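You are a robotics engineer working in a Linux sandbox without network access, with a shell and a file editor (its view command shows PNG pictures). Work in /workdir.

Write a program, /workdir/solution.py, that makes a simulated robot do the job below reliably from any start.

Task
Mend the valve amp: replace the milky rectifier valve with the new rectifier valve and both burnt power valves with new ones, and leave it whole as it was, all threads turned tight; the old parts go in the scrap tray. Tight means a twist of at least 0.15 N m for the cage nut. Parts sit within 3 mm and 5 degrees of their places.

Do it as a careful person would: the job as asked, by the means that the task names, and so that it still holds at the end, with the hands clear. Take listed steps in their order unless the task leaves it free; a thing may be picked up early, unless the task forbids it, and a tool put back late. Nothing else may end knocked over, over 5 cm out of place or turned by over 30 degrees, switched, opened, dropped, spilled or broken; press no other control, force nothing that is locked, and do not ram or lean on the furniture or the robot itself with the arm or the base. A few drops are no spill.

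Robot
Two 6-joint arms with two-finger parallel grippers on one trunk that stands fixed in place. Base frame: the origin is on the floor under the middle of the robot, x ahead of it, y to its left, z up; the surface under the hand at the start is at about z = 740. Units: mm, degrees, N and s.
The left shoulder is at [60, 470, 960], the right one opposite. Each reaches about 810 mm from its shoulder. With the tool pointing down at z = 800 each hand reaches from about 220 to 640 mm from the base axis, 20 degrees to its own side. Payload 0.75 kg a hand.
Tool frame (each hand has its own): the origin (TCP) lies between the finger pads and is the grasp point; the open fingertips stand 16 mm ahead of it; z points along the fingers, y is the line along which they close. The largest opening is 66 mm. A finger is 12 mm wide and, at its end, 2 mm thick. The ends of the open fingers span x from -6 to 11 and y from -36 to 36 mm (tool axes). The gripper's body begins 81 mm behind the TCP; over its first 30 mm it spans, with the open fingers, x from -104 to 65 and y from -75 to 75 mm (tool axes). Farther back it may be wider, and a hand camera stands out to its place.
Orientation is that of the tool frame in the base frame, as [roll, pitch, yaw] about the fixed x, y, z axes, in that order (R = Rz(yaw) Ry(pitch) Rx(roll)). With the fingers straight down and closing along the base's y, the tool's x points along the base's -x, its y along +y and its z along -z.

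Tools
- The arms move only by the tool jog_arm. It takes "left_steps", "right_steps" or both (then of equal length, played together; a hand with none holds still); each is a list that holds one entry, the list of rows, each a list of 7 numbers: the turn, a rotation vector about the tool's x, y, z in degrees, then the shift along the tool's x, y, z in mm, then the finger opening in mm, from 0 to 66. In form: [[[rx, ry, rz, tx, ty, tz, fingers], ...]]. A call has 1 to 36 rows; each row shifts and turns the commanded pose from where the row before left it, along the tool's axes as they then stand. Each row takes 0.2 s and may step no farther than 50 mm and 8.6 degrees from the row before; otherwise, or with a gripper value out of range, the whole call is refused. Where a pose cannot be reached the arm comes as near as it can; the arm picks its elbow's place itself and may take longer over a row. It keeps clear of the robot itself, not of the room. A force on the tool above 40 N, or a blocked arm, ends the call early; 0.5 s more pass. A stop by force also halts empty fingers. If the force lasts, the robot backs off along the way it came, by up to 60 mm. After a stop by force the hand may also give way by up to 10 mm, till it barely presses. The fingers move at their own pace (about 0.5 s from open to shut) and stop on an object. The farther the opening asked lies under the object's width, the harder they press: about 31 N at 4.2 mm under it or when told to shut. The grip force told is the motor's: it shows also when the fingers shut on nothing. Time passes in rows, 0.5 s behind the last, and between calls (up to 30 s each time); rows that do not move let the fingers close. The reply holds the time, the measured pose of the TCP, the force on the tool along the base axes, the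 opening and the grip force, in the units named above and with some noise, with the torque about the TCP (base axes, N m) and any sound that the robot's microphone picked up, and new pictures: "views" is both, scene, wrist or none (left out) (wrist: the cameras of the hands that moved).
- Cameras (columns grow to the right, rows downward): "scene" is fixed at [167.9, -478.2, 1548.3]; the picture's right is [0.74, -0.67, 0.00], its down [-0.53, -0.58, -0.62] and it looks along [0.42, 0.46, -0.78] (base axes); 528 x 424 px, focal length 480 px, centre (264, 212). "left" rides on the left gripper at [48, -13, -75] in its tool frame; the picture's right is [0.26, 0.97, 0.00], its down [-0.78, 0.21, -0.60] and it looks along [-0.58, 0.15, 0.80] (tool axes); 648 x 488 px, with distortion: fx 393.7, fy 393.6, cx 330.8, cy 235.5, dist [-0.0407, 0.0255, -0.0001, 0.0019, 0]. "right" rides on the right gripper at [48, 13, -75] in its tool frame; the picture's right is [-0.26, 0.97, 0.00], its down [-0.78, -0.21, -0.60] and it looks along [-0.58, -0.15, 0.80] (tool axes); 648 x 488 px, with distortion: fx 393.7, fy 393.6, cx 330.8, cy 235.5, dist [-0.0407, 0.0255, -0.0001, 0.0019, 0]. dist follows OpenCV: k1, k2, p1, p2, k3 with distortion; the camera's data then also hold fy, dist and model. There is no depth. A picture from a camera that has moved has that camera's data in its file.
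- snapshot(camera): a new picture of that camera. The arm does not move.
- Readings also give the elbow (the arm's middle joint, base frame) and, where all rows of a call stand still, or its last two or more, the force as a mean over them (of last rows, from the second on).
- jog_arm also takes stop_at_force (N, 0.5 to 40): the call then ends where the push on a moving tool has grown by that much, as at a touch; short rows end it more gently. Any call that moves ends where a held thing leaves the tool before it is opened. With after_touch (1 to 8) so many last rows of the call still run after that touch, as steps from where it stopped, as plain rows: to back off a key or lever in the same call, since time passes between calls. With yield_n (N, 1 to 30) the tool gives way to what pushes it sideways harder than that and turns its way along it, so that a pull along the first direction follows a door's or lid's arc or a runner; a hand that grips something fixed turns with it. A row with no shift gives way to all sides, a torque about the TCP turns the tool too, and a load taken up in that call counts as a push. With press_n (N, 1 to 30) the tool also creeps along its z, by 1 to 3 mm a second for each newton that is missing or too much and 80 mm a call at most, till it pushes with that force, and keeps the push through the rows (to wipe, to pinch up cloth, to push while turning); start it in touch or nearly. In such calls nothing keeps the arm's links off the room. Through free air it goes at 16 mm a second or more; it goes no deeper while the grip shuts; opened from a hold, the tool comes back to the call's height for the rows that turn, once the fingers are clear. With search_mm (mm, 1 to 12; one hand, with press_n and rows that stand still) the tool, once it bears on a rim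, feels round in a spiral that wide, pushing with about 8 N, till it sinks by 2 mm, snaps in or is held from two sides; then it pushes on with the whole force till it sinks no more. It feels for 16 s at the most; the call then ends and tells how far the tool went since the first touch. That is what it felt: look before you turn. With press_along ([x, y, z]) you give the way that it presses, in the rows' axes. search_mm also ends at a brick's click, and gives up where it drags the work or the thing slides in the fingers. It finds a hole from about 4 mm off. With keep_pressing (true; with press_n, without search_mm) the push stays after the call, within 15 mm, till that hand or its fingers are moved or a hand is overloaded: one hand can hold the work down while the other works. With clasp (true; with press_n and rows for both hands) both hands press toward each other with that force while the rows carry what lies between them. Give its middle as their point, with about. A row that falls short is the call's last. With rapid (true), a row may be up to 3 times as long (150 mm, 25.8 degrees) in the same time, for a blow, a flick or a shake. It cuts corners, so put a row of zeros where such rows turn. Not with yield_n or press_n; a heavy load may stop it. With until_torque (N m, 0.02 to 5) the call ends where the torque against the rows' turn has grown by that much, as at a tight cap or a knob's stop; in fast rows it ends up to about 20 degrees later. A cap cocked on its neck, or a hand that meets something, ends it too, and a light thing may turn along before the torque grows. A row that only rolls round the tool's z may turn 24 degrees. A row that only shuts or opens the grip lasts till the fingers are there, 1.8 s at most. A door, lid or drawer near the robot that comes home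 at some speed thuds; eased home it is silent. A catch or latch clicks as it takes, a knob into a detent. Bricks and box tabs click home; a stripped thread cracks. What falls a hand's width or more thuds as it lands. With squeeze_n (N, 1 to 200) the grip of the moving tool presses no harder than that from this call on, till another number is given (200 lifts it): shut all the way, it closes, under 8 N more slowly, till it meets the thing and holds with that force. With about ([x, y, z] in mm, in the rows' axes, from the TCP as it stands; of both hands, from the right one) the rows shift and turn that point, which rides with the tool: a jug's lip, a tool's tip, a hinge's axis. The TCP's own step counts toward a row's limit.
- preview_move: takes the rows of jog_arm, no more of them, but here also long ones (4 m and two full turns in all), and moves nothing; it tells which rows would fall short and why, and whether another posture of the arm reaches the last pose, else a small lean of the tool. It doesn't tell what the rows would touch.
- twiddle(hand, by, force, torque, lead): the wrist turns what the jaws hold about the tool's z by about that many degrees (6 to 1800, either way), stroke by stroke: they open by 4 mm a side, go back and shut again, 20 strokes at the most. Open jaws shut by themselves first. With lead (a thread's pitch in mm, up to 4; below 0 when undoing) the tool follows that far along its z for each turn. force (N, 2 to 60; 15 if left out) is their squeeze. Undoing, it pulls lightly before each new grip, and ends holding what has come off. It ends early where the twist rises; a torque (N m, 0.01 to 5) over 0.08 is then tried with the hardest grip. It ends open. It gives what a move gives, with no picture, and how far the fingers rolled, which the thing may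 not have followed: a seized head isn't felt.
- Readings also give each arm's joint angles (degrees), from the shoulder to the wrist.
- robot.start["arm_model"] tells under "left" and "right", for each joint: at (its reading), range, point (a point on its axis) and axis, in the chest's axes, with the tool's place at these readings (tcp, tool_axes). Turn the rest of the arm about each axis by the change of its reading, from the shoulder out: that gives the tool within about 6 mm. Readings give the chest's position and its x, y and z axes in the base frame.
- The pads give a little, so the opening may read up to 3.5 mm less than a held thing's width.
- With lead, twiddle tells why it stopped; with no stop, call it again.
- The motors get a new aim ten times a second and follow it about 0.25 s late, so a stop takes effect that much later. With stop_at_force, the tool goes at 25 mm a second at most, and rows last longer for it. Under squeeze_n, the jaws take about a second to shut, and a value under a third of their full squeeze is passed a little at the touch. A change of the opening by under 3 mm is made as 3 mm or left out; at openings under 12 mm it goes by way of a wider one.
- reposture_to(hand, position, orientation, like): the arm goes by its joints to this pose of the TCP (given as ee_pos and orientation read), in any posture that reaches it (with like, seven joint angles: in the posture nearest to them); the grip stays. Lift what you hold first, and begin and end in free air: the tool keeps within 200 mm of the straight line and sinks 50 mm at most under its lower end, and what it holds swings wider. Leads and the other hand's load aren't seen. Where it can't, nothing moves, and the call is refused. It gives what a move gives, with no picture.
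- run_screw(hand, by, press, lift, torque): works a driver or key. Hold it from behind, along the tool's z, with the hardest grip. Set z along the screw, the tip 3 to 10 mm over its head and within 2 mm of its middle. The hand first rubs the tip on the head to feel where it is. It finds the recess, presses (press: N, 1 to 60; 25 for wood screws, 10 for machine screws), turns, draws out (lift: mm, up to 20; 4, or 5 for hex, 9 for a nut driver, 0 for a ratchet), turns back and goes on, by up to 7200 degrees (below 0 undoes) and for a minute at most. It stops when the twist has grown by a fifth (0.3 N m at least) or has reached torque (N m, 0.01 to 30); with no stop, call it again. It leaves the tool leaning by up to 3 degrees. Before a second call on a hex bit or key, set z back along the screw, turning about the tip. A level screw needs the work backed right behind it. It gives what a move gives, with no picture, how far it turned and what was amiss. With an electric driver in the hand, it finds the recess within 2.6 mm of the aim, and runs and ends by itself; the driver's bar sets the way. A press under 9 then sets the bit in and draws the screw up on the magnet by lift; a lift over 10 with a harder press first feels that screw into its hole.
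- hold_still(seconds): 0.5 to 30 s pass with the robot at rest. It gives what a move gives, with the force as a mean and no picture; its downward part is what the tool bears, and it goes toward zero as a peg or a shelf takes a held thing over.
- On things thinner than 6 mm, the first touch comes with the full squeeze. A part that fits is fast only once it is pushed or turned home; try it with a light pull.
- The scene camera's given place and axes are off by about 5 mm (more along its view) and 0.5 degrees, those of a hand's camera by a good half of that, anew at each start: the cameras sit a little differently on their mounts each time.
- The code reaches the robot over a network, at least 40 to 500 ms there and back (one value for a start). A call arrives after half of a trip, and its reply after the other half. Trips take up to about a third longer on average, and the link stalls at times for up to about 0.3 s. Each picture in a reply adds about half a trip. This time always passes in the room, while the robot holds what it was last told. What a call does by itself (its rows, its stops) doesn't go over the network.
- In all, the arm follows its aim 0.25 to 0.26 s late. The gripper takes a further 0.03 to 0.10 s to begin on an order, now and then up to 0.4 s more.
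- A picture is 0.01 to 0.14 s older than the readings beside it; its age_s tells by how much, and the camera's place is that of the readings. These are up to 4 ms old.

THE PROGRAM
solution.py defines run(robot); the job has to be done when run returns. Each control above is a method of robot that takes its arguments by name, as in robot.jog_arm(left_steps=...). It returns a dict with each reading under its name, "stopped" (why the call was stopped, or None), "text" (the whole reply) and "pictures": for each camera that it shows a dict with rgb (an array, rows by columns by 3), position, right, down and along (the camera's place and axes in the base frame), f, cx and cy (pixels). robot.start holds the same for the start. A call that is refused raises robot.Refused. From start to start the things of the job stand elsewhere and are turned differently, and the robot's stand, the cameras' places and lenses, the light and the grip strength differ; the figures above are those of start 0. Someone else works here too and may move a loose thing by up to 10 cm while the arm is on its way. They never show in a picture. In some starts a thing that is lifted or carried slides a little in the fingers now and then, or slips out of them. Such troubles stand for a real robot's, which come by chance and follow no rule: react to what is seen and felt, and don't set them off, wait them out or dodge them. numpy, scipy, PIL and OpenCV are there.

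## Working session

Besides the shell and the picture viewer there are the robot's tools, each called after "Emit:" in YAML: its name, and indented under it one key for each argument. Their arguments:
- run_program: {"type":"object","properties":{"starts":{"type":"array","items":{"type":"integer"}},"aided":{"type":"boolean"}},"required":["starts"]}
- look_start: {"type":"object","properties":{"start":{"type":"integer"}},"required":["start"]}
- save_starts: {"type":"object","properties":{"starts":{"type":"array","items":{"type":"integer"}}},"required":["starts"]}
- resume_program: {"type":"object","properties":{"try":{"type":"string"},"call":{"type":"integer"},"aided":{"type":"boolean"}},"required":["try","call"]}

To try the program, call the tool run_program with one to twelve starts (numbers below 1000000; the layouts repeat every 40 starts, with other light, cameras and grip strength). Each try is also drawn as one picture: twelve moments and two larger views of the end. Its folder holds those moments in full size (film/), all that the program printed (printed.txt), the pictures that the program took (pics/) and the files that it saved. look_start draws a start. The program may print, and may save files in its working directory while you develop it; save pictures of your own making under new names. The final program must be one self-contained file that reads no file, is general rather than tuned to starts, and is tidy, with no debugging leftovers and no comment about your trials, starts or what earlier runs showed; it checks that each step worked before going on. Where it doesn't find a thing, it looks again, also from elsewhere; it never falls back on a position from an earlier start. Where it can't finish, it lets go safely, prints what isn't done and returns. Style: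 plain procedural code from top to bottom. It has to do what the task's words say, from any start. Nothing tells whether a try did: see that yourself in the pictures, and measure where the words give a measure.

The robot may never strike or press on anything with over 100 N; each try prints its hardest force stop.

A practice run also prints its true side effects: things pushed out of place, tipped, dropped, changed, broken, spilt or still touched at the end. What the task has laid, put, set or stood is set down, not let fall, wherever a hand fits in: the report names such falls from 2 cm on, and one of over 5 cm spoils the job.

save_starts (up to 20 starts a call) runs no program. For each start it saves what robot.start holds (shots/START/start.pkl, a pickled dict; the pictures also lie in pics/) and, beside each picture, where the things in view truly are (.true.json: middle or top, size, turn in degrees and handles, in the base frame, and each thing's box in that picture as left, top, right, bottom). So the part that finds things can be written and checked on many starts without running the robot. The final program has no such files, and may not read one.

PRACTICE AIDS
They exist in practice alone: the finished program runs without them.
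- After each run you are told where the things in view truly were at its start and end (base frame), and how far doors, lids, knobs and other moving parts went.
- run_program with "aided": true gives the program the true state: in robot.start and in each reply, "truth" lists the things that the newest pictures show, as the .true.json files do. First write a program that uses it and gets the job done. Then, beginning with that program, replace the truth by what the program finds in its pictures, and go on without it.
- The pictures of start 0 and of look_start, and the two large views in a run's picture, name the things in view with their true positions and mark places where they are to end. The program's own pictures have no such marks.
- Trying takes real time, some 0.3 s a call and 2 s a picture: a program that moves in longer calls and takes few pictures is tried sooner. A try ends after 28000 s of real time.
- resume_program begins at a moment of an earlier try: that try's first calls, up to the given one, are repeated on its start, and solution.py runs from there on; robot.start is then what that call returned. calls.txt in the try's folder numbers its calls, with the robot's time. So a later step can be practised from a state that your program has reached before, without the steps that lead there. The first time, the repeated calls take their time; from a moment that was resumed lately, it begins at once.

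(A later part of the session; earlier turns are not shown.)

Emit:
resume_program:
  try: "023_start3"
  call: 434
  aided: true

```text
start 3: the program crashed; ended at 1087 s after 26 calls; force stops 0; side effects: va nut is still touched; picture: runs/026_start3/film.png
truly, at the start (base frame, mm): valve cage middle [501.0, -50.0, 854.0], turned -90.0 degrees; new rectifier valve middle [508.0, -266.0, 789.0], turned -79.0 degrees; new power valve middle [445.0, -279.0, 785.0], turned -79.0 degrees; new power valve middle [382.0, -291.0, 785.0], turned -79.0 degrees; cage nut middle [501.0, -174.0, 806.0], turned -90.0 degrees; milky rectifier valve middle [501.0, 7.0, 841.0], turned -90.0 degrees; burnt power valve middle [501.0, -50.0, 837.0], turned -90.0 degrees; burnt power valve middle [501.0, -107.0, 837.0], turned -90.0 degrees; scrap tray top [537.0, 230.0, 744.0], turned -90.0 degrees; valve holder middle [445.0, -279.0, 748.0], turned -79.0 degrees; valve amplifier middle [540.0, -50.0, 800.0], turned -90.0 degrees; scrap tray middle [537.0, 230.0, 755.0], turned -90.0 degrees
truly, at the end (base frame, mm): valve cage middle [503.0, -49.0, 854.0], turned -89.0 degrees; new rectifier valve middle [502.0, 7.0, 841.0], turned -90.0 degrees; new power valve middle [503.0, -50.0, 838.0], turned -90.0 degrees; new power valve middle [503.0, -107.0, 838.0], turned -90.0 degrees; cage nut middle [504.0, -174.0, 808.0], turned 25.0 degrees; milky rectifier valve middle [537.0, 272.0, 761.0], turned 77.0 degrees; burnt power valve middle [538.0, 232.0, 759.0], turned 79.0 degrees; burnt power valve middle [535.0, 192.0, 759.0], turned 87.0 degrees; scrap tray top [537.0, 230.0, 744.0], turned -90.0 degrees; valve holder middle [463.0, -274.0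, 748.0], turned -79.0 degrees; valve amplifier middle [542.0, -49.0, 800.0], turned -89.0 degrees; leaflet middle [778.0, 8.0, 873.0], turned -82.0 degrees; power plug middle [310.0, 515.0, 746.0], turned 80.0 degrees; power plug middle [310.0, 555.0, 746.0], turned -60.0 degrees; power lead middle [409.0, 535.0, 743.0]; scrap tray middle [537.0, 230.0, 755.0], turned -90.0 degrees
{'name': 'cage nut', 'centre': [504.0, -174.0, 808.0], 'size': [24.0, 24.0, 18.0], 'yaw': 86.0, 'tilt': 0, 'foot_top_z': [799.0, 817.0]}
[439] 8 0 open nut in hand [-0.1  0.9 11.2] 0.72 hand err [ 1.1 -0.5  1.2 -0.   0.1  0.5] F [2.8 1.9 0.7] Tz -0.03 35.6 [504.0, -174.0, 808.0] 86.0
[441]   shut nut in hand [ 4.  -3.8 10.5] 0.60 hand err [-2.8  3.9  2.  -0.6  0.1  0.7] F [-3.2  0.3  3.5] Tz -0.17 22.0 [505.0, -174.0, 808.0] 86.0
[443]   mid  nut in hand [ 3.7 -3.7 11. ] 0.66 hand err [-2.3  3.   1.3 -0.4 -0.1 -1.1] F [-2.2  1.6 -0.1] Tz 0.06 21.6 [505.0, -174.0, 808.0] 71.0
[445]   end  nut in hand [ 4.1 -3.2 10.9] 0.56 hand err [-2.7  1.8  1.1 -0.1 -0.1 -1.2] F [ 3.7  3.7 -1. ] Tz 0.07 21.3 [505.0, -174.0, 808.0] 57.0
[449]   shut nut in hand [ 1.4 -3.4 11.9] 0.66 hand err [-0.2  3.4  0.7 -0.6  0.3 -0. ] F [-3.  -1.4  4.5] Tz -0.04 22.8 [504.0, -174.0, 808.0] 56.0
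[451]   mid  nut in hand [ 1.4 -3.4 11.9] 0.63 hand err [-0.3  2.6  0.5 -0.4  0.3 -0.9] F [-2.5 -1.7  0.1] Tz 0.02 22.7 [504.0, -174.0, 808.0] 42.0
[453]   end  nut in hand [ 1.6 -3.2 11.9] 0.62 hand err [-0.6  1.6  0.5 -0.1  0.2 -1.2] F [-2.6 -2.1  0.3] Tz 0.03 22.8 [504.0, -174.0, 808.0] 28.0
[457] 8 22 open nut in hand [ 0.5  1.  12.8] 0.69 hand err [ 0.9 -0.9 -0.5  0.3  0.2  0.5] F [-1.2 -0.1 -0.2] Tz -0.03 35.8 [504.0, -174.0, 808.0] 28.0
[459]   shut nut in hand [ 0.5 -3.3 12.6] 0.64 hand err [ 0.8  3.2  0.1 -0.8  0.3  0.1] F [-5.1 -2.7  0.5] Tz -0.06 23.2 [504.0, -174.0, 808.0] 28.0
Traceback (most recent call last):
  File "solution.py", line 26, in run
    m.play(R,[(aim,grip)],rest=0); t('  mid ',pose)
    ~~~~~~^^^^^^^^^^^^^^^^^^^^^^^
  File "/workdir/dev/hook.py", line 83, in play
    res=_play(arm,steps,*a,**k)
  File "/workdir/dev/main.py", line 591, in play
    raise Trouble(f"the {arm['name']} arm was stopped: {reply['stopped'] or 'out of reach'}")
main.Trouble: the right arm was stopped: stopped in row 1 (right hand): the held thing left the tool; the commanded pose is now the measured one
```

```bash
cd /workdir; ls; cat build.sh; wc -l src/*.py dev/*.py
```

```text
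build.sh
dev
f.sh
mont.py
pics
runs
shots
solution.py
src
start0
tab.py
trace.txt
v
#!/bin/sh
cd /workdir; cat src/*.py > dev/main.py
   102 src/a_geom.py
    91 src/b_shapes.py
   285 src/c_vision.py
   268 src/d_arm.py
   149 src/e_look.py
   225 src/f_job.py
    29 dev/amp1.py
    21 dev/amp2.py
    44 dev/ba0.py
    68 dev/ba1.py
    12 dev/chk.py
    13 dev/corr1.py
    35 dev/data.py
    48 dev/dry.py
    45 dev/ev.py
    27 dev/fing.py
    32 dev/fing2.py
    24 dev/fing3.py
    91 dev/hook.py
    28 dev/hull.py
    43 dev/kin.py
  1120 dev/main.py
    60 dev/models.py
    36 dev/rig.py
    20 dev/scan.py
     8 dev/show.py
    14 dev/stiff.py
    19 dev/t_find.py
     7 dev/t_kin.py
    75 dev/viz.py
  3039 total
```

```bash
cd /workdir; cat src/a_geom.py src/b_shapes.py
```

```text
import cv2
import numpy as np
from scipy.spatial import ConvexHull
from scipy.spatial.transform import Rotation

# ---------------------------------------------------------------- poses (4 x 4, mm and degrees)

inv = np.linalg.inv
norm = np.linalg.norm


def place(x=0.0, y=0.0, z=0.0):
    pose = np.eye(4)
    pose[:3, 3] = x, y, z
    return pose


def turn(x=0.0, y=0.0, z=0.0):
    """The pose of a rotation vector."""
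    pose = np.eye(4)
    pose[:3, :3] = cv2.Rodrigues(np.radians([x, y, z], dtype=float))[0]
    return pose


def rotvec(matrix):
    return Rotation.from_matrix(matrix[:3, :3]).as_rotvec(degrees=True)


def shifted(pose, step):
    """The pose shifted and turned by six numbers in its own axes."""
    return pose @ place(*step[:3]) @ turn(*step[3:])


def carry(pose, points):
    return np.asarray(points, float) @ pose[:3, :3].T + pose[:3, 3]


def heading(pose):
    return np.degrees(np.arctan2(pose[1, 0], pose[0, 0]))


def lean(pose):
    return np.degrees(np.arccos(np.clip(pose[2, 2], -1, 1)))


def upright(x, y, z, yaw=0.0):
    return place(x, y, z) @ turn(z=yaw)


def up(pose, height):
    return place(z=height) @ pose


def gap_between(one, two):
    """The second pose in the axes of the first: shift and rotation vector."""
    relative = inv(one) @ two
    return np.concatenate([relative[:3, 3], rotvec(relative)])


def hand_pose(x, y, z, way=0.0, tilt=0.0):
    """Fingers down, then tilted so that they point toward the compass direction `way`."""
    return upright(x, y, z, way) @ turn(y=180 - tilt)


# ---------------------------------------------------------------- shapes: things are sets of convex parts

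def part(points, look=None, opaque=True):
    """A convex part. `look` tells how it differs from its surroundings in (light, red, yellow);
    (0, 0, 0) accepts any contrast, and a part without a look is only in the way."""
    points = np.asarray(points, float)
    hull = ConvexHull(points)
    planes = hull.equations
    one, corner = np.divmod(np.arange(hull.neighbors.size), 3)
    two = hull.neighbors.ravel()
    crease = (one < two) & (norm(planes[one] - planes[two], axis=1) > 1e-6)
    one, two, corner = one[crease], two[crease], corner[crease]
    ends = np.stack([hull.simplices[one, (corner + 1) % 3], hull.simplices[one, (corner + 2) % 3]], 1)
    return dict(points=points, ends=ends, one=planes[one], two=planes[two], look=look, opaque=opaque,
                planes=np.unique(planes.round(6), axis=0))


def box(xs, ys, zs, rounding=0.0):
    """The corner points of a box, which may have rounded edges."""
    signs = np.array([(i, j, k) for i in (-1, 1) for j in (-1, 1) for k in (-1, 1)])
    spans = np.array([xs, ys, zs], float)
    middle, half = spans.mean(1), np.ptp(spans, axis=1) / 2
    if not rounding:
        return middle + signs * half
    ways = np.array([(i, j, k) for i in (0, 1) for j in (0, 1) for k in (0, 1)][1:], float)
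    ways /= norm(ways, axis=1)[:, None]
    return (middle + signs[:, None] * (half - rounding + rounding * ways)).reshape(-1, 3)


def turned(profile, x=0.0, y=0.0, sides=32):
    """The points of an upright round body, from its (height, radius) pairs."""
    angles = np.arange(sides) * 2 * np.pi / sides
    return np.array([(x + r * np.cos(a), y + r * np.sin(a), z) for z, r in profile for a in angles])


def dome(top, radius, height):
    return [(top - height + height * np.sin(a), radius * np.cos(a)) for a in np.radians([0, 18, 36, 54, 72, 85])]



# ---------------------------------------------------------------- the things of the job and the hands

TABLE = 740.0
DECK = 54.0                       # the amp's top, over the table
SOCKETS = (57.0, 0.0, -57.0)      # along the amp, from its middle; the first takes the rectifier
SEATED = 56.0                     # a valve's foot in its socket, over the table
STUD = -124.0                     # along the amp; the cage's other tab sits on a pin opposite
SLOTS = (64.0, 0.0, -64.0)        # along the holder; the first holds the rectifier
RECTIFIER = dict(height=90.5, glass=16.1, base=17.4, mica=13.9)
POWER = dict(height=82.0, glass=14.2, base=15.8, mica=12.4)
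KINDS = (RECTIFIER, POWER, POWER)

ANY, DARK, PALE, LIGHTER, DARKER = (0, 0, 0), (-1, -1, -1), (1, -2, 0), (1, 0, 0), (-1, 0, 0)
RED, BRASS, YELLOW = (0, 3, 0), (0, -1, 3), (0, -2, 3)


def rod(low, high, radius, look=None, x=0.0, y=0.0):
    return part(turned([(low, radius), (high, radius)], x, y), look)


def disc(z, radius, look, x=0.0, y=0.0):
    return part(turned([(z - 0.1, radius), (z, radius)], x, y), look, opaque=False)


def amp_shape():
    """Origin on the table under the middle socket; x points away from the front panel."""
    parts = [part(box((-44, 135.3), (-150, 150), (8.3, DECK), 2)),
             part(np.concatenate([box((x, 135.3), (-150, 150), (z, DECK), 2) for x, z in ((-43, 8.3), (-44, 49))]), RED, opaque=False),
             part(box((-43.8, -43.7), (-148.6, 148.6), (9.6, 52.8)), (1, -2, 1), opaque=False),
             part(box((-66, -44), (-126, -110), (18, 34)), opaque=False),
             part(box((86.7, 116.9), (64.3, 137.7), (DECK, 120.1), 1), DARK),
             part(box((87, 117), (-138.2, -72.3), (DECK, 109.1), 1), DARK),
             part(box((74.6, 129.4), (72, 130), (55.2, 111.8), 5.8), DARK),
             part(box((74.6, 129.4), (-130.2, -80.7), (55.2, 100.6), 5.8), DARK),
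             rod(DECK, 68, 3, y=-STUD), rod(DECK, 69.5, 2.8, (0, -2, 0), y=STUD)]
    for y, z, radius in ((32, 105, 15.1), (-8.2, 101, 12.1), (-44.4, 101, 12.1)):
        parts += [rod(DECK, z, radius, None, 104.2, y), disc(z, radius, PALE, 104.2, y)]
    for y in (-40, 10, 60):
        parts.append(part(carry(place(0, y, 26.1) @ turn(y=-90), turned([(44, 10.6), (58, 8.5)])), (-1, 0, -1)))
    for y in SOCKETS:
        parts += [rod(DECK, 68.1, 16, PALE, y=y), disc(68.1, 4, DARKER, y=y)]
    return parts


def cage_shape():
    """Origin in the middle of its underside."""
    parts = [part(box((-28, 28), (-87, 87), (0, 99))), part(box((-6.7, 6.7), (-30, 30), (100, 120), 3), DARK),
             part(box((-29.1, 29.1), (-88.1, 88.1), (100.1, 100.2)), ANY, opaque=False)]
    for side in (-1, 1):
        parts += [part(box((-12, 12), (80 * side, 135 * side), (2.8, 2.9)), PALE), disc(2.9, 3.3, DARKER, y=side * STUD)]
    return parts


def nut_shape():
    """Origin in the middle of its underside."""
    return [rod(0, 6, 7), rod(6, 18, 12, BRASS), disc(18, 3.2, DARKER)]


def valve_shape(kind, new):
    """Origin at the foot of its spigot."""
    height, glass, base, mica = kind.values()
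    cap = dome(height, glass, 11)
    parts = [rod(0, 12, 4), rod(12, 33, base, ANY if kind is RECTIFIER else DARK)]
    if not new:
        return parts + [part(turned([(33, glass)] + cap), ANY if kind is RECTIFIER else DARK)]
    return parts + [part(turned([(33, glass)] + cap), opaque=False), part(turned(cap), ANY),
                    rod(39.5, 40, mica, LIGHTER), rod(40.4, height - 18, 7.3, DARKER), rod(height - 18, height - 17.5, mica)]


def holder_shape():
    return [part(box((-93.8, 93.8), (-27.8, 27.8), (0, 16.2)), ANY)]


def tray_shape():
    corners = [turned([(0, 11.7), (28.5, 11.7)], x, y, 16) for x in (-63.4, 63.4) for y in (-63.4, 63.4)]
    return [part(np.concatenate(corners), YELLOW, opaque=False)]


def hand_shape(gap, look=None):
    """In the tool's axes; only the fingers' ends can have a look."""
    parts = [part(box((-35, 17), (-75, 75), (-105, -81))), part(box((-35, 25), (-25, 25), (-220, -105))),
             part(box((-104, -50), (-22, 22), (-140, -92))), part(box((42, 66), (-26, 26), (-120, -68)), opaque=False)]
    for side in (-1, 1):
        def piece(*levels):
            return [(x, side * (gap / 2 + y), z) for z, xs, ys in levels for x in xs for y in ys]
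        waist = (-30.65, (-17.4, 18.6), (4.3, 20.9))
        parts += [part(piece((16.3, (-1.2, 8.8), (0, 1.75)), waist), look),
                  part(piece((-30, *waist[1:]), (-47, (-28, 28), (5.5, 26)), (-81, (-20, 20), (6, 26))))]
    return parts
```

```bash
cd /workdir; cat src/c_vision.py
```

```text
# ---------------------------------------------------------------- fitting shapes to pictures

def body(pose, parts=(), parent=None, spread=(0,) * 6, **more):
    """Something whose pose can be fitted; with a parent, the pose is relative to that body. `spread` is
    the doubt about it along and about its own axes or, if it is held, those of the hand."""
    return dict(pose=pose.copy(), parts=parts, parent=parent, spread=np.array(spread, float), held=False,
                step=np.zeros(6), doubt=np.zeros((6, 6)), match=0.0, seen=0, **more)


def own_pose(thing):
    step = shifted(np.eye(4), thing["step"])
    return step @ thing["pose"] if thing["held"] else thing["pose"] @ step


def world_pose(thing):
    pose = own_pose(thing)
    return pose if thing["parent"] is None else world_pose(thing["parent"]) @ pose


def camera_pose(picture):
    u, _, v = np.linalg.svd(np.column_stack([picture["right"], picture["down"], picture["along"]]))
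    pose = place(*picture["position"])
    pose[:3, :3] = u @ v
    return pose


def project(picture, points):
    """Pixels of points given in the camera's axes."""
    depth = np.maximum(points[..., 2], 1.0)
    x, y = np.clip(points[..., 0] / depth, -3, 3), np.clip(points[..., 1] / depth, -3, 3)
    k1, k2, p1, p2, _ = picture.get("dist", np.zeros(5))
    r2 = x * x + y * y
    k = 1 + k1 * r2 + k2 * r2 * r2
    u = x * k + 2 * p1 * x * y + p2 * (r2 + 2 * x * x)
    v = y * k + p1 * (r2 + 2 * y * y) + 2 * p2 * x * y
    return np.stack([picture["f"] * u + picture["cx"] - 0.5,
                     picture.get("fy", picture["f"]) * v + picture["cy"] - 0.5], -1)


def shades(picture):
    """Per pixel: lightness, redness and yellowness, then the plain colours."""
    if "shades" not in picture:
        colour = cv2.GaussianBlur(picture["rgb"].astype(np.float32), (0, 0), 0.7)
        r, g, b = np.moveaxis(colour, 2, 0)
        total = r + g + b + 40
        picture["shades"] = np.dstack([np.log(total), (r - 2 * g + b) / total, (g - b) / total]), colour
    return picture["shades"]


def hidden(shape, eye, points, margin):
    """Which of the points a convex part, grown by the margin, hides from the eye."""
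    planes = shape["planes"]
    start = planes[:, :3] @ eye + planes[:, 3] - margin
    slope = (points - eye) @ planes[:, :3].T
    cross = -start / np.where(np.abs(slope) < 1e-9, 1e-9, slope)
    enter = np.where(slope < -1e-9, cross, 0).max(1)
    leave = np.where(slope < -1e-9, 1, cross).min(1)
    return enter < np.minimum(leave, 1)


def outline(shape, parts, eye, spacing):
    """Points on a part's outline as seen from the eye, `spacing` radians apart, each with the way inward and
    its look. In front of another dark part, a dark one has no outline."""
    facing = [planes[:, :3] @ eye + planes[:, 3] > 0 for planes in (shape["one"], shape["two"])]
    a, b = shape["points"][shape["ends"][facing[0] != facing[1]].T]
    pieces = np.ceil(norm(b - a, axis=1) / 0.5).astype(int)
    edge = np.repeat(np.arange(len(a)), pieces)
    share = (np.arange(len(edge)) - np.repeat(np.cumsum(pieces) - pieces, pieces) + 0.5) / pieces[edge]
    points = a[edge] + share[:, None] * (b - a)[edge]
    inward = np.cross(points - eye, (b - a)[edge])
    angle = norm(inward, axis=1) / pieces[edge] / norm(points - eye, axis=1) ** 2
    inward *= (np.sign(inward @ (shape["points"].mean(0) - eye)) / (norm(inward, axis=1) + 1e-9))[:, None]
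    pick = np.diff(np.floor(np.cumsum(angle) / spacing + 0.5), prepend=0) > 0
    points, inward = points[pick], inward[pick]
    for other in parts:
        if shape["look"] == other["look"] == DARK and other is not shape:
            pick = ~hidden(other, eye, 2 * (points - 0.5 * inward) - eye, 0)
            points, inward = points[pick], inward[pick]
    return points, inward, np.tile(np.float32(shape["look"]), (len(points), 1))


def outlines(picture, camera, things, spacing=5.0, border=4):
    """For each thing, the points of its outline that the picture should show."""
    height, width = picture["rgb"].shape[:2]
    poses = [inv(world_pose(camera)) @ world_pose(thing) for thing in things]
    eyes = [inv(pose)[:3, 3] for pose in poses]
    found = []
    for thing, pose, eye in zip(things, poses, eyes):
        rims = [outline(shape, thing["parts"], eye, spacing / picture["f"]) for shape in thing["parts"] if shape["look"]]
        if not rims:
            continue
        points, inward, looks = (np.concatenate(column) for column in zip(*rims))
        ahead = carry(pose, points)
        pixels = project(picture, ahead)
        keep = np.flatnonzero((ahead[:, 2] > 15) & (pixels > border).all(1)
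                              & (pixels < (width - 1 - border, height - 1 - border)).all(1))
        for other, other_pose, other_eye in zip(things, poses, eyes):
            there = carry(inv(other_pose), ahead)
            for shape in other["parts"]:
                if shape["opaque"] and len(keep):
                    keep = keep[~hidden(shape, other_eye, there[keep], -0.3 if other is thing else 0.5)]
        if len(keep):
            normals = project(picture, carry(pose, points[keep] + 0.1 * inward[keep])) - pixels[keep]
            found.append(dict(picture=picture, camera=camera, thing=thing, points=points[keep], looks=looks[keep],
                              normals=normals / (norm(normals, axis=1)[:, None] + 1e-12)))
    return found


def rim_pixels(rim):
    return project(rim["picture"], carry(inv(world_pose(rim["camera"])) @ world_pose(rim["thing"]), rim["points"]))


def contrast(looks, slopes):
    """How strongly a change of shades, going inward, fits a look: about 1 for a faint edge."""
    signed = np.einsum("...k,...k", looks, slopes)
    return np.where(looks.any(-1), signed, norm(slopes * (1, 2, 2), axis=-1)) / 0.05


def find_edges(rim, reach):
    """Looks across the outline for the edge that fits best; notes where it lies and how clear it is."""
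    pixels, normals = rim_pixels(rim), rim["normals"]
    steps = np.arange(-reach - 3, reach + 4)
    line = pixels[:, None] + steps[:, None] * normals[:, None]
    along = normals[:, None, ::-1] * (1, -1)
    slopes = []
    for image in shades(rim["picture"]):
        profile = sum(cv2.remap(image, (line + k * along).astype(np.float32), None, cv2.INTER_LINEAR,
                                borderMode=cv2.BORDER_REPLICATE) for k in (-1.2, 0, 1.2)) / 3
        slopes.append((profile[:, 2:] - profile[:, :-2]) / 2)
    steps = steps[1:-1]
    strength = contrast(rim["looks"][:, None], slopes[0])
    peak = (strength >= np.roll(strength, 1, 1)) & (strength >= np.roll(strength, -1, 1)) & (np.abs(steps) <= reach)
    merit = np.sqrt(np.clip(strength, 0, 6)) * peak * np.exp(-(steps / reach) ** 2)
    rows, best = np.arange(len(pixels)), merit.argmax(1).clip(2, len(steps) - 3)
    clear = (strength * peak)[rows, best]
    sharp = norm(slopes[1], axis=2)
    best += np.stack([sharp[rows, best + k] for k in (-1, 0, 1)]).argmax(0) - 1
    before, here, after = (sharp[rows, best + k] for k in (-1, 0, 1))
    offset = steps[best] + np.clip((before - after) / np.minimum(2 * (before - 2 * here + after), -1e-6), -0.6, 0.6)
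    rim["edges"] = pixels + offset[:, None] * normals
    rim["clear"] = np.clip(clear * 2 - 1, 0, 1)


def misfit(rim):
    return ((rim_pixels(rim) - rim["edges"]) * rim["normals"]).sum(1)


def moving_parts(views):
    """The (body, axis) pairs that a fit may change."""
    bodies = {}
    for _, camera, things in views:
        for thing in (camera, *things):
            while thing is not None:
                bodies[id(thing)], thing = thing, thing["parent"]
    return [(thing, axis) for thing in bodies.values() for axis in np.flatnonzero(thing["spread"])]


def slopes_of(measure, free):
    """A measure, and its change per unit of doubt in each free axis."""
    value, columns = measure(), []
    for thing, axis in free:
        thing["step"][axis] += 0.01
        columns.append((measure() - value) * thing["spread"][axis] / 0.01)
        thing["step"][axis] -= 0.01
    return value, np.stack(columns, -1)


def refine(views, reaches=(10, 6, 4, 3, 2), spacing=5.0):
    """Moves the bodies of the (picture, camera, things) views till their outlines lie on edges.
    Each thing is told which share of its outline matches; the number of matching points is returned."""
    free = moving_parts(views)
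    rims = []
    for reach in reaches:
        rims = [rim for view in views for rim in outlines(*view, spacing)]
        if not rims:
            break
        for rim in rims:
            find_edges(rim, reach)
        clear = np.concatenate([rim["clear"] for rim in rims])
        if free:
            error, slopes = slopes_of(lambda: np.concatenate([misfit(rim) for rim in rims]), free)
            known = np.array([thing["step"][axis] / thing["spread"][axis] for thing, axis in free])
            change = np.zeros(len(free))
            for scale in reach * np.array([0.6, 0.4, 0.3, 0.25, 0.25]):
                weights = clear / (1 + ((error + slopes @ change) / scale) ** 2) ** 2 / (1 + scale) ** 2
                doubt = inv(slopes.T * weights @ slopes + np.eye(len(free)))
                change = -doubt @ (slopes.T @ (weights * error) + known)
            for (thing, axis), amount, row in zip(free, change, doubt):
                thing["step"][axis] += amount * thing["spread"][axis]
                own = [other is thing for other, _ in free]
                thing["doubt"][axis, thing["spread"] > 0] = row[own] * thing["spread"][axis] * thing["spread"][thing["spread"] > 0]
    total = 0.0
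    for thing in {id(thing): thing for view in views for thing in view[2]}.values():
        hits = [rim["clear"] * (np.abs(misfit(rim)) < 1.2) for rim in rims if rim["thing"] is thing]
        hits = np.concatenate(hits) if hits else np.zeros(0)
        thing["seen"], thing["match"] = len(hits), hits.sum() / max(len(hits), 1)
        total += hits.sum()
    return total


def gradients(picture, blur):
    key = "gradients", blur
    if key not in picture:
        image = cv2.GaussianBlur(shades(picture)[0], (0, 0), blur)
        picture[key] = np.stack(np.gradient(image, axis=(1, 0)), 2) * blur
    return picture[key]


def agreement(picture, blur, pixels, normals, looks):
    """For each set of outline pixels, how well it lies on fitting edges of the blurred picture."""
    height, width = picture["rgb"].shape[:2]
    u, v = np.moveaxis(np.rint(pixels).astype(int), -1, 0)
    inside = (u >= 0) & (u < width) & (v >= 0) & (v < height)
    change = gradients(picture, blur)[v.clip(0, height - 1), u.clip(0, width - 1)]
    across = change[..., 0, :] * normals[..., :1] + change[..., 1, :] * normals[..., 1:]
    along = change[..., 0, :] * normals[..., 1:] - change[..., 1, :] * normals[..., :1]
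    strength = contrast(looks, across) - 0.5 * np.abs(contrast(looks, along))
    return (inside * np.tanh(np.maximum(strength, 0) / 2)).sum(-1)


def search(views, tries=5):
    """Like refine, but from farther off: scatters guesses over the bodies' doubt and refines the best."""
    free = moving_parts(views)
    rims = [rim for view in views for rim in outlines(*view, 11.0)]
    if not rims:
        return refine(views)
    motions = [slopes_of(lambda: rim_pixels(rim), free) for rim in rims]
    dice = np.random.default_rng(0)
    start = np.array([thing["step"][axis] / thing["spread"][axis] for thing, axis in free])
    guesses = dice.normal(size=(5000, len(free))) - start
    for blur, kept, jitter in ((6, 150, 0.3), (6, 100, 0.15), (3, 60, 0.08), (3, 40, 0)):
        merit = -0.5 * ((guesses + start) ** 2).sum(1)
        for rim, (pixels, slopes) in zip(rims, motions):
            merit += agreement(rim["picture"], blur, pixels + np.einsum("ijk,gk->gij", slopes, guesses),
                               rim["normals"].astype(np.float32), rim["looks"])
        guesses = guesses[np.argsort(-merit)[:kept]]
        if jitter:
            guesses = np.concatenate([guesses, (guesses + jitter * dice.normal(size=(15, *guesses.shape))).reshape(-1, len(free))])
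    slopes = np.concatenate([slopes.reshape(-1, len(free)) for _, slopes in motions])
    chosen = [np.zeros(len(free))]
    for guess in guesses:
        if len(chosen) <= tries and all(np.abs(slopes @ (guess - other)).mean() > 3 for other in chosen):
            chosen.append(guess)
    results = []
    for guess in chosen:
        for (thing, axis), amount in zip(free, guess + start):
            thing["step"][axis] = amount * thing["spread"][axis]
        merit = refine(views, (10, 5, 3), 8.0)
        steps = np.array([thing["step"][axis] / thing["spread"][axis] for thing, axis in free])
        results.append((merit - 0.5 * steps @ steps, steps))
    for (thing, axis), amount in zip(free, max(results, key=lambda result: result[0])[1]):
        thing["step"][axis] = amount * thing["spread"][axis]
    return refine(views, (4, 3, 2))


def hunt(view, thing, reach, yaws, pitch=6.0, tries=4):
    """Tries a thing at all places within reach of its pose, turned by these angles about the upright.
    The likeliest are fitted in full, and the best of those is kept."""
    picture, camera, things = view
    group = [other for other in things if thing is other or thing is other["parent"]]
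    middle, to_camera = thing["pose"][:3, 3].copy(), inv(world_pose(camera))
    stance = place(*-middle) @ thing["pose"]
    side = np.arange(-reach, reach + 1, pitch)
    shifts = np.stack([*np.meshgrid(side, side), np.zeros((len(side), len(side)))], -1).reshape(-1, 3)
    merits = np.zeros((len(yaws), len(shifts)))
    blur = float(np.clip(round(0.7 * pitch * picture["f"] / norm(carry(to_camera, middle))), 2, 8))
    whole = dict(picture, cx=picture["cx"] + 1000, cy=picture["cy"] + 1000, rgb=np.empty((2500, 2500, 0)))
    for row, yaw in zip(merits, yaws):
        thing["pose"], thing["step"] = upright(*middle, yaw) @ stance, np.zeros(6)
        for rim in outlines(whole, camera, group, 2.0 + 2 * blur):
            points = carry(world_pose(rim["thing"]), rim["points"]) + shifts[:, None]
            row += agreement(picture, blur, project(picture, carry(to_camera, points).astype(np.float32)),
                             rim["normals"].astype(np.float32), rim["looks"])
    free, results = moving_parts([view]), []
    for _ in range(tries):
        k, n = np.unravel_index(merits.argmax(), merits.shape)
        merits[np.ix_(np.abs((yaws - yaws[k] + 180) % 360 - 180) < 20, norm(shifts - shifts[n], axis=1) < 4 * pitch)] = 0
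        thing["pose"] = upright(*middle + shifts[n], yaws[k]) @ stance
        for other, axis in free:
            other["step"][axis] = 0
        results.append((search([view], 3), thing["pose"], [other["step"][axis] for other, axis in free]))
    _, thing["pose"], steps = max(results, key=lambda result: result[0])
    for (other, axis), amount in zip(free, steps):
        other["step"][axis] = amount
    return refine([view], (3, 2))
```

```bash
cd /workdir; cat src/d_arm.py
```

```text
# ---------------------------------------------------------------- the arms: geometry, true poses, moves

UPPER_ARM, FOREARM, WRIST = np.hypot(300, 60), 300.0, 200.0
LIMITS = np.array([[-170, -100, 22, -170, 8, -170], [170, 68, 170, 170, 120, 170]])
FRICTION = np.array([0.15, 1.1, 0.3, 0.05, 0.15, 0.1])       # degrees by which a joint trails its aim
STIFFNESS = np.array([2.75, 4.5, 6.3, 1.0, 2.6, 1.0])        # N m for each degree
WARP_DOUBT = np.array([3.5] * 6 + [12, 12, 4] + [1.2] * 3 + [0.3] * 3)
PADS = (3.5, 0, 8)                                           # the point of the tool at which things are gripped


class Trouble(Exception):
    """A step didn't work."""


def forward(arm, joints):
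    """The tool's pose as it is read at these six joint angles."""
    waist, shoulder, elbow, twist, pitch, roll = joints
    return (upright(60, 470 * arm["side"], 960, waist) @ turn(y=shoulder) @ place(60, 0, 300) @ turn(y=elbow)
            @ upright(0, 0, FOREARM, twist) @ turn(y=pitch) @ upright(0, 0, WRIST, roll))


def backward(arm, pose):
    """The joint angles at which the tool reads this pose."""
    x, y, z = pose[:3, 3] - WRIST * pose[:3, 2] - (60, 470 * arm["side"], 960)
    span = min(norm((x, y, z)), UPPER_ARM + FOREARM - 1e-6)
    waist, slope = np.degrees([np.arctan2(y, x), np.arctan2(np.hypot(x, y), z)])
    upper, lower = (np.degrees(np.arccos((a * a + span * span - b * b) / (2 * a * span)))
                    for a, b in ((UPPER_ARM, FOREARM), (FOREARM, UPPER_ARM)))
    shoulder = slope - upper - np.degrees(np.arctan2(60, 300))
    wrist = inv(turn(z=waist) @ turn(y=slope + lower)) @ pose
    return np.array([waist, shoulder, slope + lower - shoulder,
                     *Rotation.from_matrix(wrist[:3, :3]).as_euler("ZYZ", degrees=True)])


def true_pose(arm, joints, warp=None):
    """Where the tool truly is. The warp holds six joint offsets, a shift of the arm and a local rest."""
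    warp = arm["warp"] if warp is None else warp
    return shifted(place(*warp[6:9]) @ forward(arm, joints + warp[:6]), warp[9:])


def joints_for(arm, pose):
    warp = arm["warp"]
    return backward(arm, place(*-warp[6:9]) @ pose @ inv(shifted(np.eye(4), warp[9:]))) - warp[:6]


def reachable(arm, pose, margin=8.0):
    joints = joints_for(arm, pose)
    return bool((joints > LIMITS[0] + margin).all() and (joints < LIMITS[1] - margin).all())


def slopes_by(function, values):
    here = function(values)
    return np.array([gap_between(here, function(values + 0.01 * axis)) / 0.01 for axis in np.eye(len(values))]).T


def new_arm(robot, name):
    arm = dict(robot=robot, name=name, side=1 if name == "left" else -1, grip=66.0, gap=None, load=None,
               hand=body(np.eye(4)), warp=np.zeros(15), doubt=np.diag(WARP_DOUBT ** 2), learned=None,
               lag=np.stack([np.zeros(6), FRICTION], 1), lag_doubt=np.zeros((6, 2, 2)))
    arm["lag_doubt"][:, 0, 0], arm["lag_doubt"][:, 1, 1] = 0.3, (0.3 * FRICTION) ** 2
    note(arm, robot.start)
    arm["aim"] = forward(arm, arm["joints"])
    arm["told_mount"] = inv(arm["aim"]) @ camera_pose(robot.start["pictures"][name])
    arm["camera"] = body(arm["told_mount"], parent=arm["hand"])
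    return arm


def set_joints(arm, read_pose):
    arm["joints"] = backward(arm, read_pose)
    arm["hand"]["pose"], arm["hand"]["step"] = true_pose(arm, arm["joints"]), np.zeros(6)


def note(arm, reply):
    """Takes the arm's readings from a reply."""
    name = arm["name"]
    pose = place(*reply[name + "_ee_pos"])
    pose[:3, :3] = Rotation.from_euler("xyz", reply[name + "_orientation"], degrees=True).as_matrix()
    set_joints(arm, pose)
    if arm["gap"] != reply[name + "_finger_gap"]:
        arm["gap"] = reply[name + "_finger_gap"]
        arm["hand"]["parts"] = hand_shape(arm["gap"])
    arm["force"] = np.array(reply.get(name + "_mean force", reply[name + "_wrist_force"]))
    arm["torque"] = np.array(reply[name + "_wrist_torque"])


def where(arm):
    return world_pose(arm["hand"])


def play(arm, steps, rest=2, **options):
    """Plays (aimed joint angles, finger opening) steps."""
    rows, aim = [], arm["aim"]
    for joints, grip in steps:
        goal = forward(arm, joints)
        step = gap_between(aim, goal)
        most = 23.0 if norm(step[:5]) < 1e-6 else 8.4
        for left in range(int(max(norm(step[:3]) / 48, norm(step[3:]) / most)) + 1, 0, -1):
            step = gap_between(aim, goal) / left
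            aim = shifted(aim, step)
            rows.append(([*step[3:], *step[:3], grip], aim))
    rows += [([0, 0, 0, 0, 0, 0, rows[-1][0][6]], aim)] * rest
    for first in range(0, len(rows), 36):
        chunk = rows[first:first + 36]
        order = {arm["name"] + "_steps": [[[float(value) for value in row] for row, _ in chunk]]}
        reply = arm["robot"].jog_arm(**order, views="none", **options)
        note(arm, reply)
        arm["aim"], arm["grip"] = chunk[-1][1], chunk[-1][0][6]
        if reply["stopped"] or "out of reach" in reply["text"]:
            arm["aim"] = forward(arm, arm["joints"])
            arm["lag_doubt"][:, 0, 0] += 0.3
            raise Trouble(f"the {arm['name']} arm was stopped: {reply['stopped'] or 'out of reach'}")
    if arm["load"] is not None and arm["gap"] < 5:
        raise Trouble(f"the {arm['load']['name']} slipped out")


def aim_for(arm, joints, way=0.0):
    """What to aim at for the soft joints to end at these angles, each coming the given way."""
    return joints + arm["lag"][:, 0] + arm["lag"][:, 1] * way


def learn_lag(arm, aim, way, moved):
    """Updates each joint's sag and friction from how far it trails its aim after a free move."""
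    for joint in np.flatnonzero(way):
        doubt, slope = arm["lag_doubt"][joint], np.array([1, way[joint]])
        doubt[0, 0] += 0.004 + 0.003 * min(abs(moved[joint]), 30)
        gain = doubt @ slope / (slope @ doubt @ slope + 0.03)
        arm["lag"][joint] += gain * (aim[joint] - arm["joints"][joint] - slope @ arm["lag"][joint])
        doubt -= np.outer(gain, slope @ doubt)


def straight(arm, start, poses, pace):
    """The joint angles that take the true tool in straight lines through the poses, `pace` mm apart."""
    path = []
    for goal in poses:
        shift, spin = goal[:3, 3] - start[:3, 3], rotvec(inv(start) @ goal)
        count = int(max(norm(shift) / pace, norm(spin) / min(pace, 7.0))) + 1
        path += [joints_for(arm, place(*share * shift) @ start @ turn(*share * spin))
                 for share in np.arange(1, count + 1) / count]
        start = goal
    return path


def lead(arm, path):
    """The steps that lead the joints along a path, ahead of their friction, and the way each goes at last."""
    steps, before, way = [], arm["joints"], np.zeros(6)
    for joints in path:
        if (joints < LIMITS[0]).any() or (joints > LIMITS[1]).any():
            raise Trouble(f"the {arm['name']} arm can't reach its place")
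        moves = np.abs(joints - before) > 0.04
        way, before = np.where(moves, np.sign(joints - before), way), np.where(moves, joints, before)
        steps.append((aim_for(arm, joints, way), arm["grip"]))
    return steps, way


def follow(arm, path):
    """Follows a path, and leaves the joints resting in the middle of their friction. Tells whether the hand is free."""
    (steps, way), before = lead(arm, path), arm["joints"]
    play(arm, steps + steps[-1:] * 3 + [(aim_for(arm, path[-1]), arm["grip"])], rest=1)
    if norm(gap_between(true_pose(arm, path[-1]), where(arm))[:3]) > 25:
        raise Trouble(f"the {arm['name']} arm met something on its way")
    free = arm["force"][2] < 5.5 and norm(arm["force"]) < 14
    if free:
        learn_lag(arm, steps[-1][0], way, arm["joints"] - before)
    return free


def miss_of(arm, pose, point=PADS):
    """How far a point of the tool is off its place at this pose, in base axes."""
    return carry(where(arm), point) - carry(pose, point)


def move(arm, *poses, pace=20.0, within=np.inf, point=PADS):
    """Moves in straight lines, and corrects till a point of the tool is within so much of its goal
    (twice that in height) or the hand touches something."""
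    for _ in range(6):
        free, poses = follow(arm, straight(arm, where(arm), poses, pace)), poses[-1:]
        askew = norm(gap_between(poses[0], where(arm))[3:])
        if not free or max(norm(miss_of(arm, poses[0], point) * (1, 1, 0.5)), askew) < within:
            break


def set_grip(arm, opening):
    aim = aim_for(arm, arm["joints"])
    play(arm, [(aim, arm["grip"]), (aim, opening)])


def push(arm, poses, force, point=PADS):
    """Leads the tool along poses at which something holds it back, so that it bears on that with an upward force."""
    path = [joints_for(arm, pose) for pose in poses]
    slopes = slopes_by(lambda joints: true_pose(arm, joints) @ place(*point), path[0])[:3]
    give = np.degrees(slopes.T @ poses[0][2, :3] * force) / 1000 / STIFFNESS
    aims = [aim_for(arm, joints + give, np.clip((joints + give - before) / 0.2, -1, 1))
            for before, joints in zip([arm["joints"]] + path, path)]
    ramp = list(np.linspace(backward(arm, arm["aim"]), aims[0], 5)[1:])
    play(arm, [(aim, arm["grip"]) for aim in ramp + aims[1:]], rest=3)


def pull(arm, height, most):
    """Draws straight up, harder and harder. Tells whether the hand rose by this height under `most` newtons."""
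    start, force, rise = where(arm), 3.0, 0.0
    while -arm["force"][2] < most and force < 2 * most + 10:
        force += 3
        push(arm, [up(start, rise)], force)
        risen = where(arm)[2, 3] - start[2, 3]
        if risen > height:
            return True
        force, rise = force - min(max(risen - rise, 0), 3), max(risen, rise)
    return False


def lower(arm, pose, most=15.0):
    """Lowers the hand toward and past the pose at which it should touch down, till it does."""
    for depth in np.arange(0, most + 1, 3.0):
        goal = up(pose, -depth)
        play(arm, lead(arm, straight(arm, where(arm), [goal], 5.0))[0], rest=3)
        if where(arm)[2, 3] > goal[2, 3] + 2 and arm["force"][2] > 2.5:
            return
    raise Trouble(f"the {arm['name']} hand found nothing to set its load on")


def surface(parts):
    """Points spread over convex parts."""
    points = []
    for shape in parts:
        corners = shape["points"][::len(shape["points"]) // 17 * 2 + 1]
        one, two = np.triu_indices(len(corners), 1)
        points += [corners] + [corners[one] + share * (corners[two] - corners[one]) for share in (0.2, 0.4, 0.6, 0.8)]
    return np.concatenate(points)


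def clearance(cell, arm, poses, gap=None, but=()):
    """For each pose, how far the hand and its load would stay from the table and all else that is known, up to 30 mm."""
    load = arm["load"]
    points = surface(hand_shape(arm["gap"] if gap is None else gap))
    if load is not None:
        points = np.concatenate([points, carry(load["pose"], surface(load["parts"]))])
    points = np.stack([carry(pose, points) for pose in poses])
    distances = np.minimum(points[..., 2] - TABLE, 30.0)
    for thing in cell["things"]:
        if not among(thing, (arm["hand"], load, *but)):
            there = carry(inv(world_pose(thing)), points)
            for shape in thing["parts"]:
                near = ((there > shape["points"].min(0) - 30) & (there < shape["points"].max(0) + 30)).all(-1)
                planes = shape["planes"]
                distances[near] = np.minimum(distances[near], (there[near] @ planes[:, :3].T + planes[:, 3]).max(1))
    return distances.min(1)


def among(thing, things):
    return any(thing is other for other in things)


def travel(cell, arm, goal):
    """Goes to a pose by the lowest way that is clear: up, over by the joints, and down."""
    start = where(arm)
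    room = min(18.0, *clearance(cell, arm, [start, goal]) - 2)
    for rise in (None, 0, 30, 60, 100, 150, 210):
        ends = [pose if rise is None else up(pose, max(start[2, 3], goal[2, 3]) + rise - pose[2, 3]) for pose in (start, goal)]
        one, two = (joints_for(arm, pose) for pose in ends)
        over = list(np.linspace(one, two, int(np.abs((two - one) * (1.5, 1.5, 1.2, 1, 1, 1)).max() / 6) + 2))
        path = straight(arm, start, ends[:1], 30) + over + straight(arm, ends[1], [goal], 30)
        if all(reachable(arm, pose, 0) for pose in ends):
            checks = [true_pose(arm, joints) for a, b in zip(path, path[1:]) for joints in (a, (a + b) / 2)]
            if clearance(cell, arm, checks).min() > room:
                return follow(arm, path)
    raise Trouble(f"the {arm['name']} arm finds no clear way")
```

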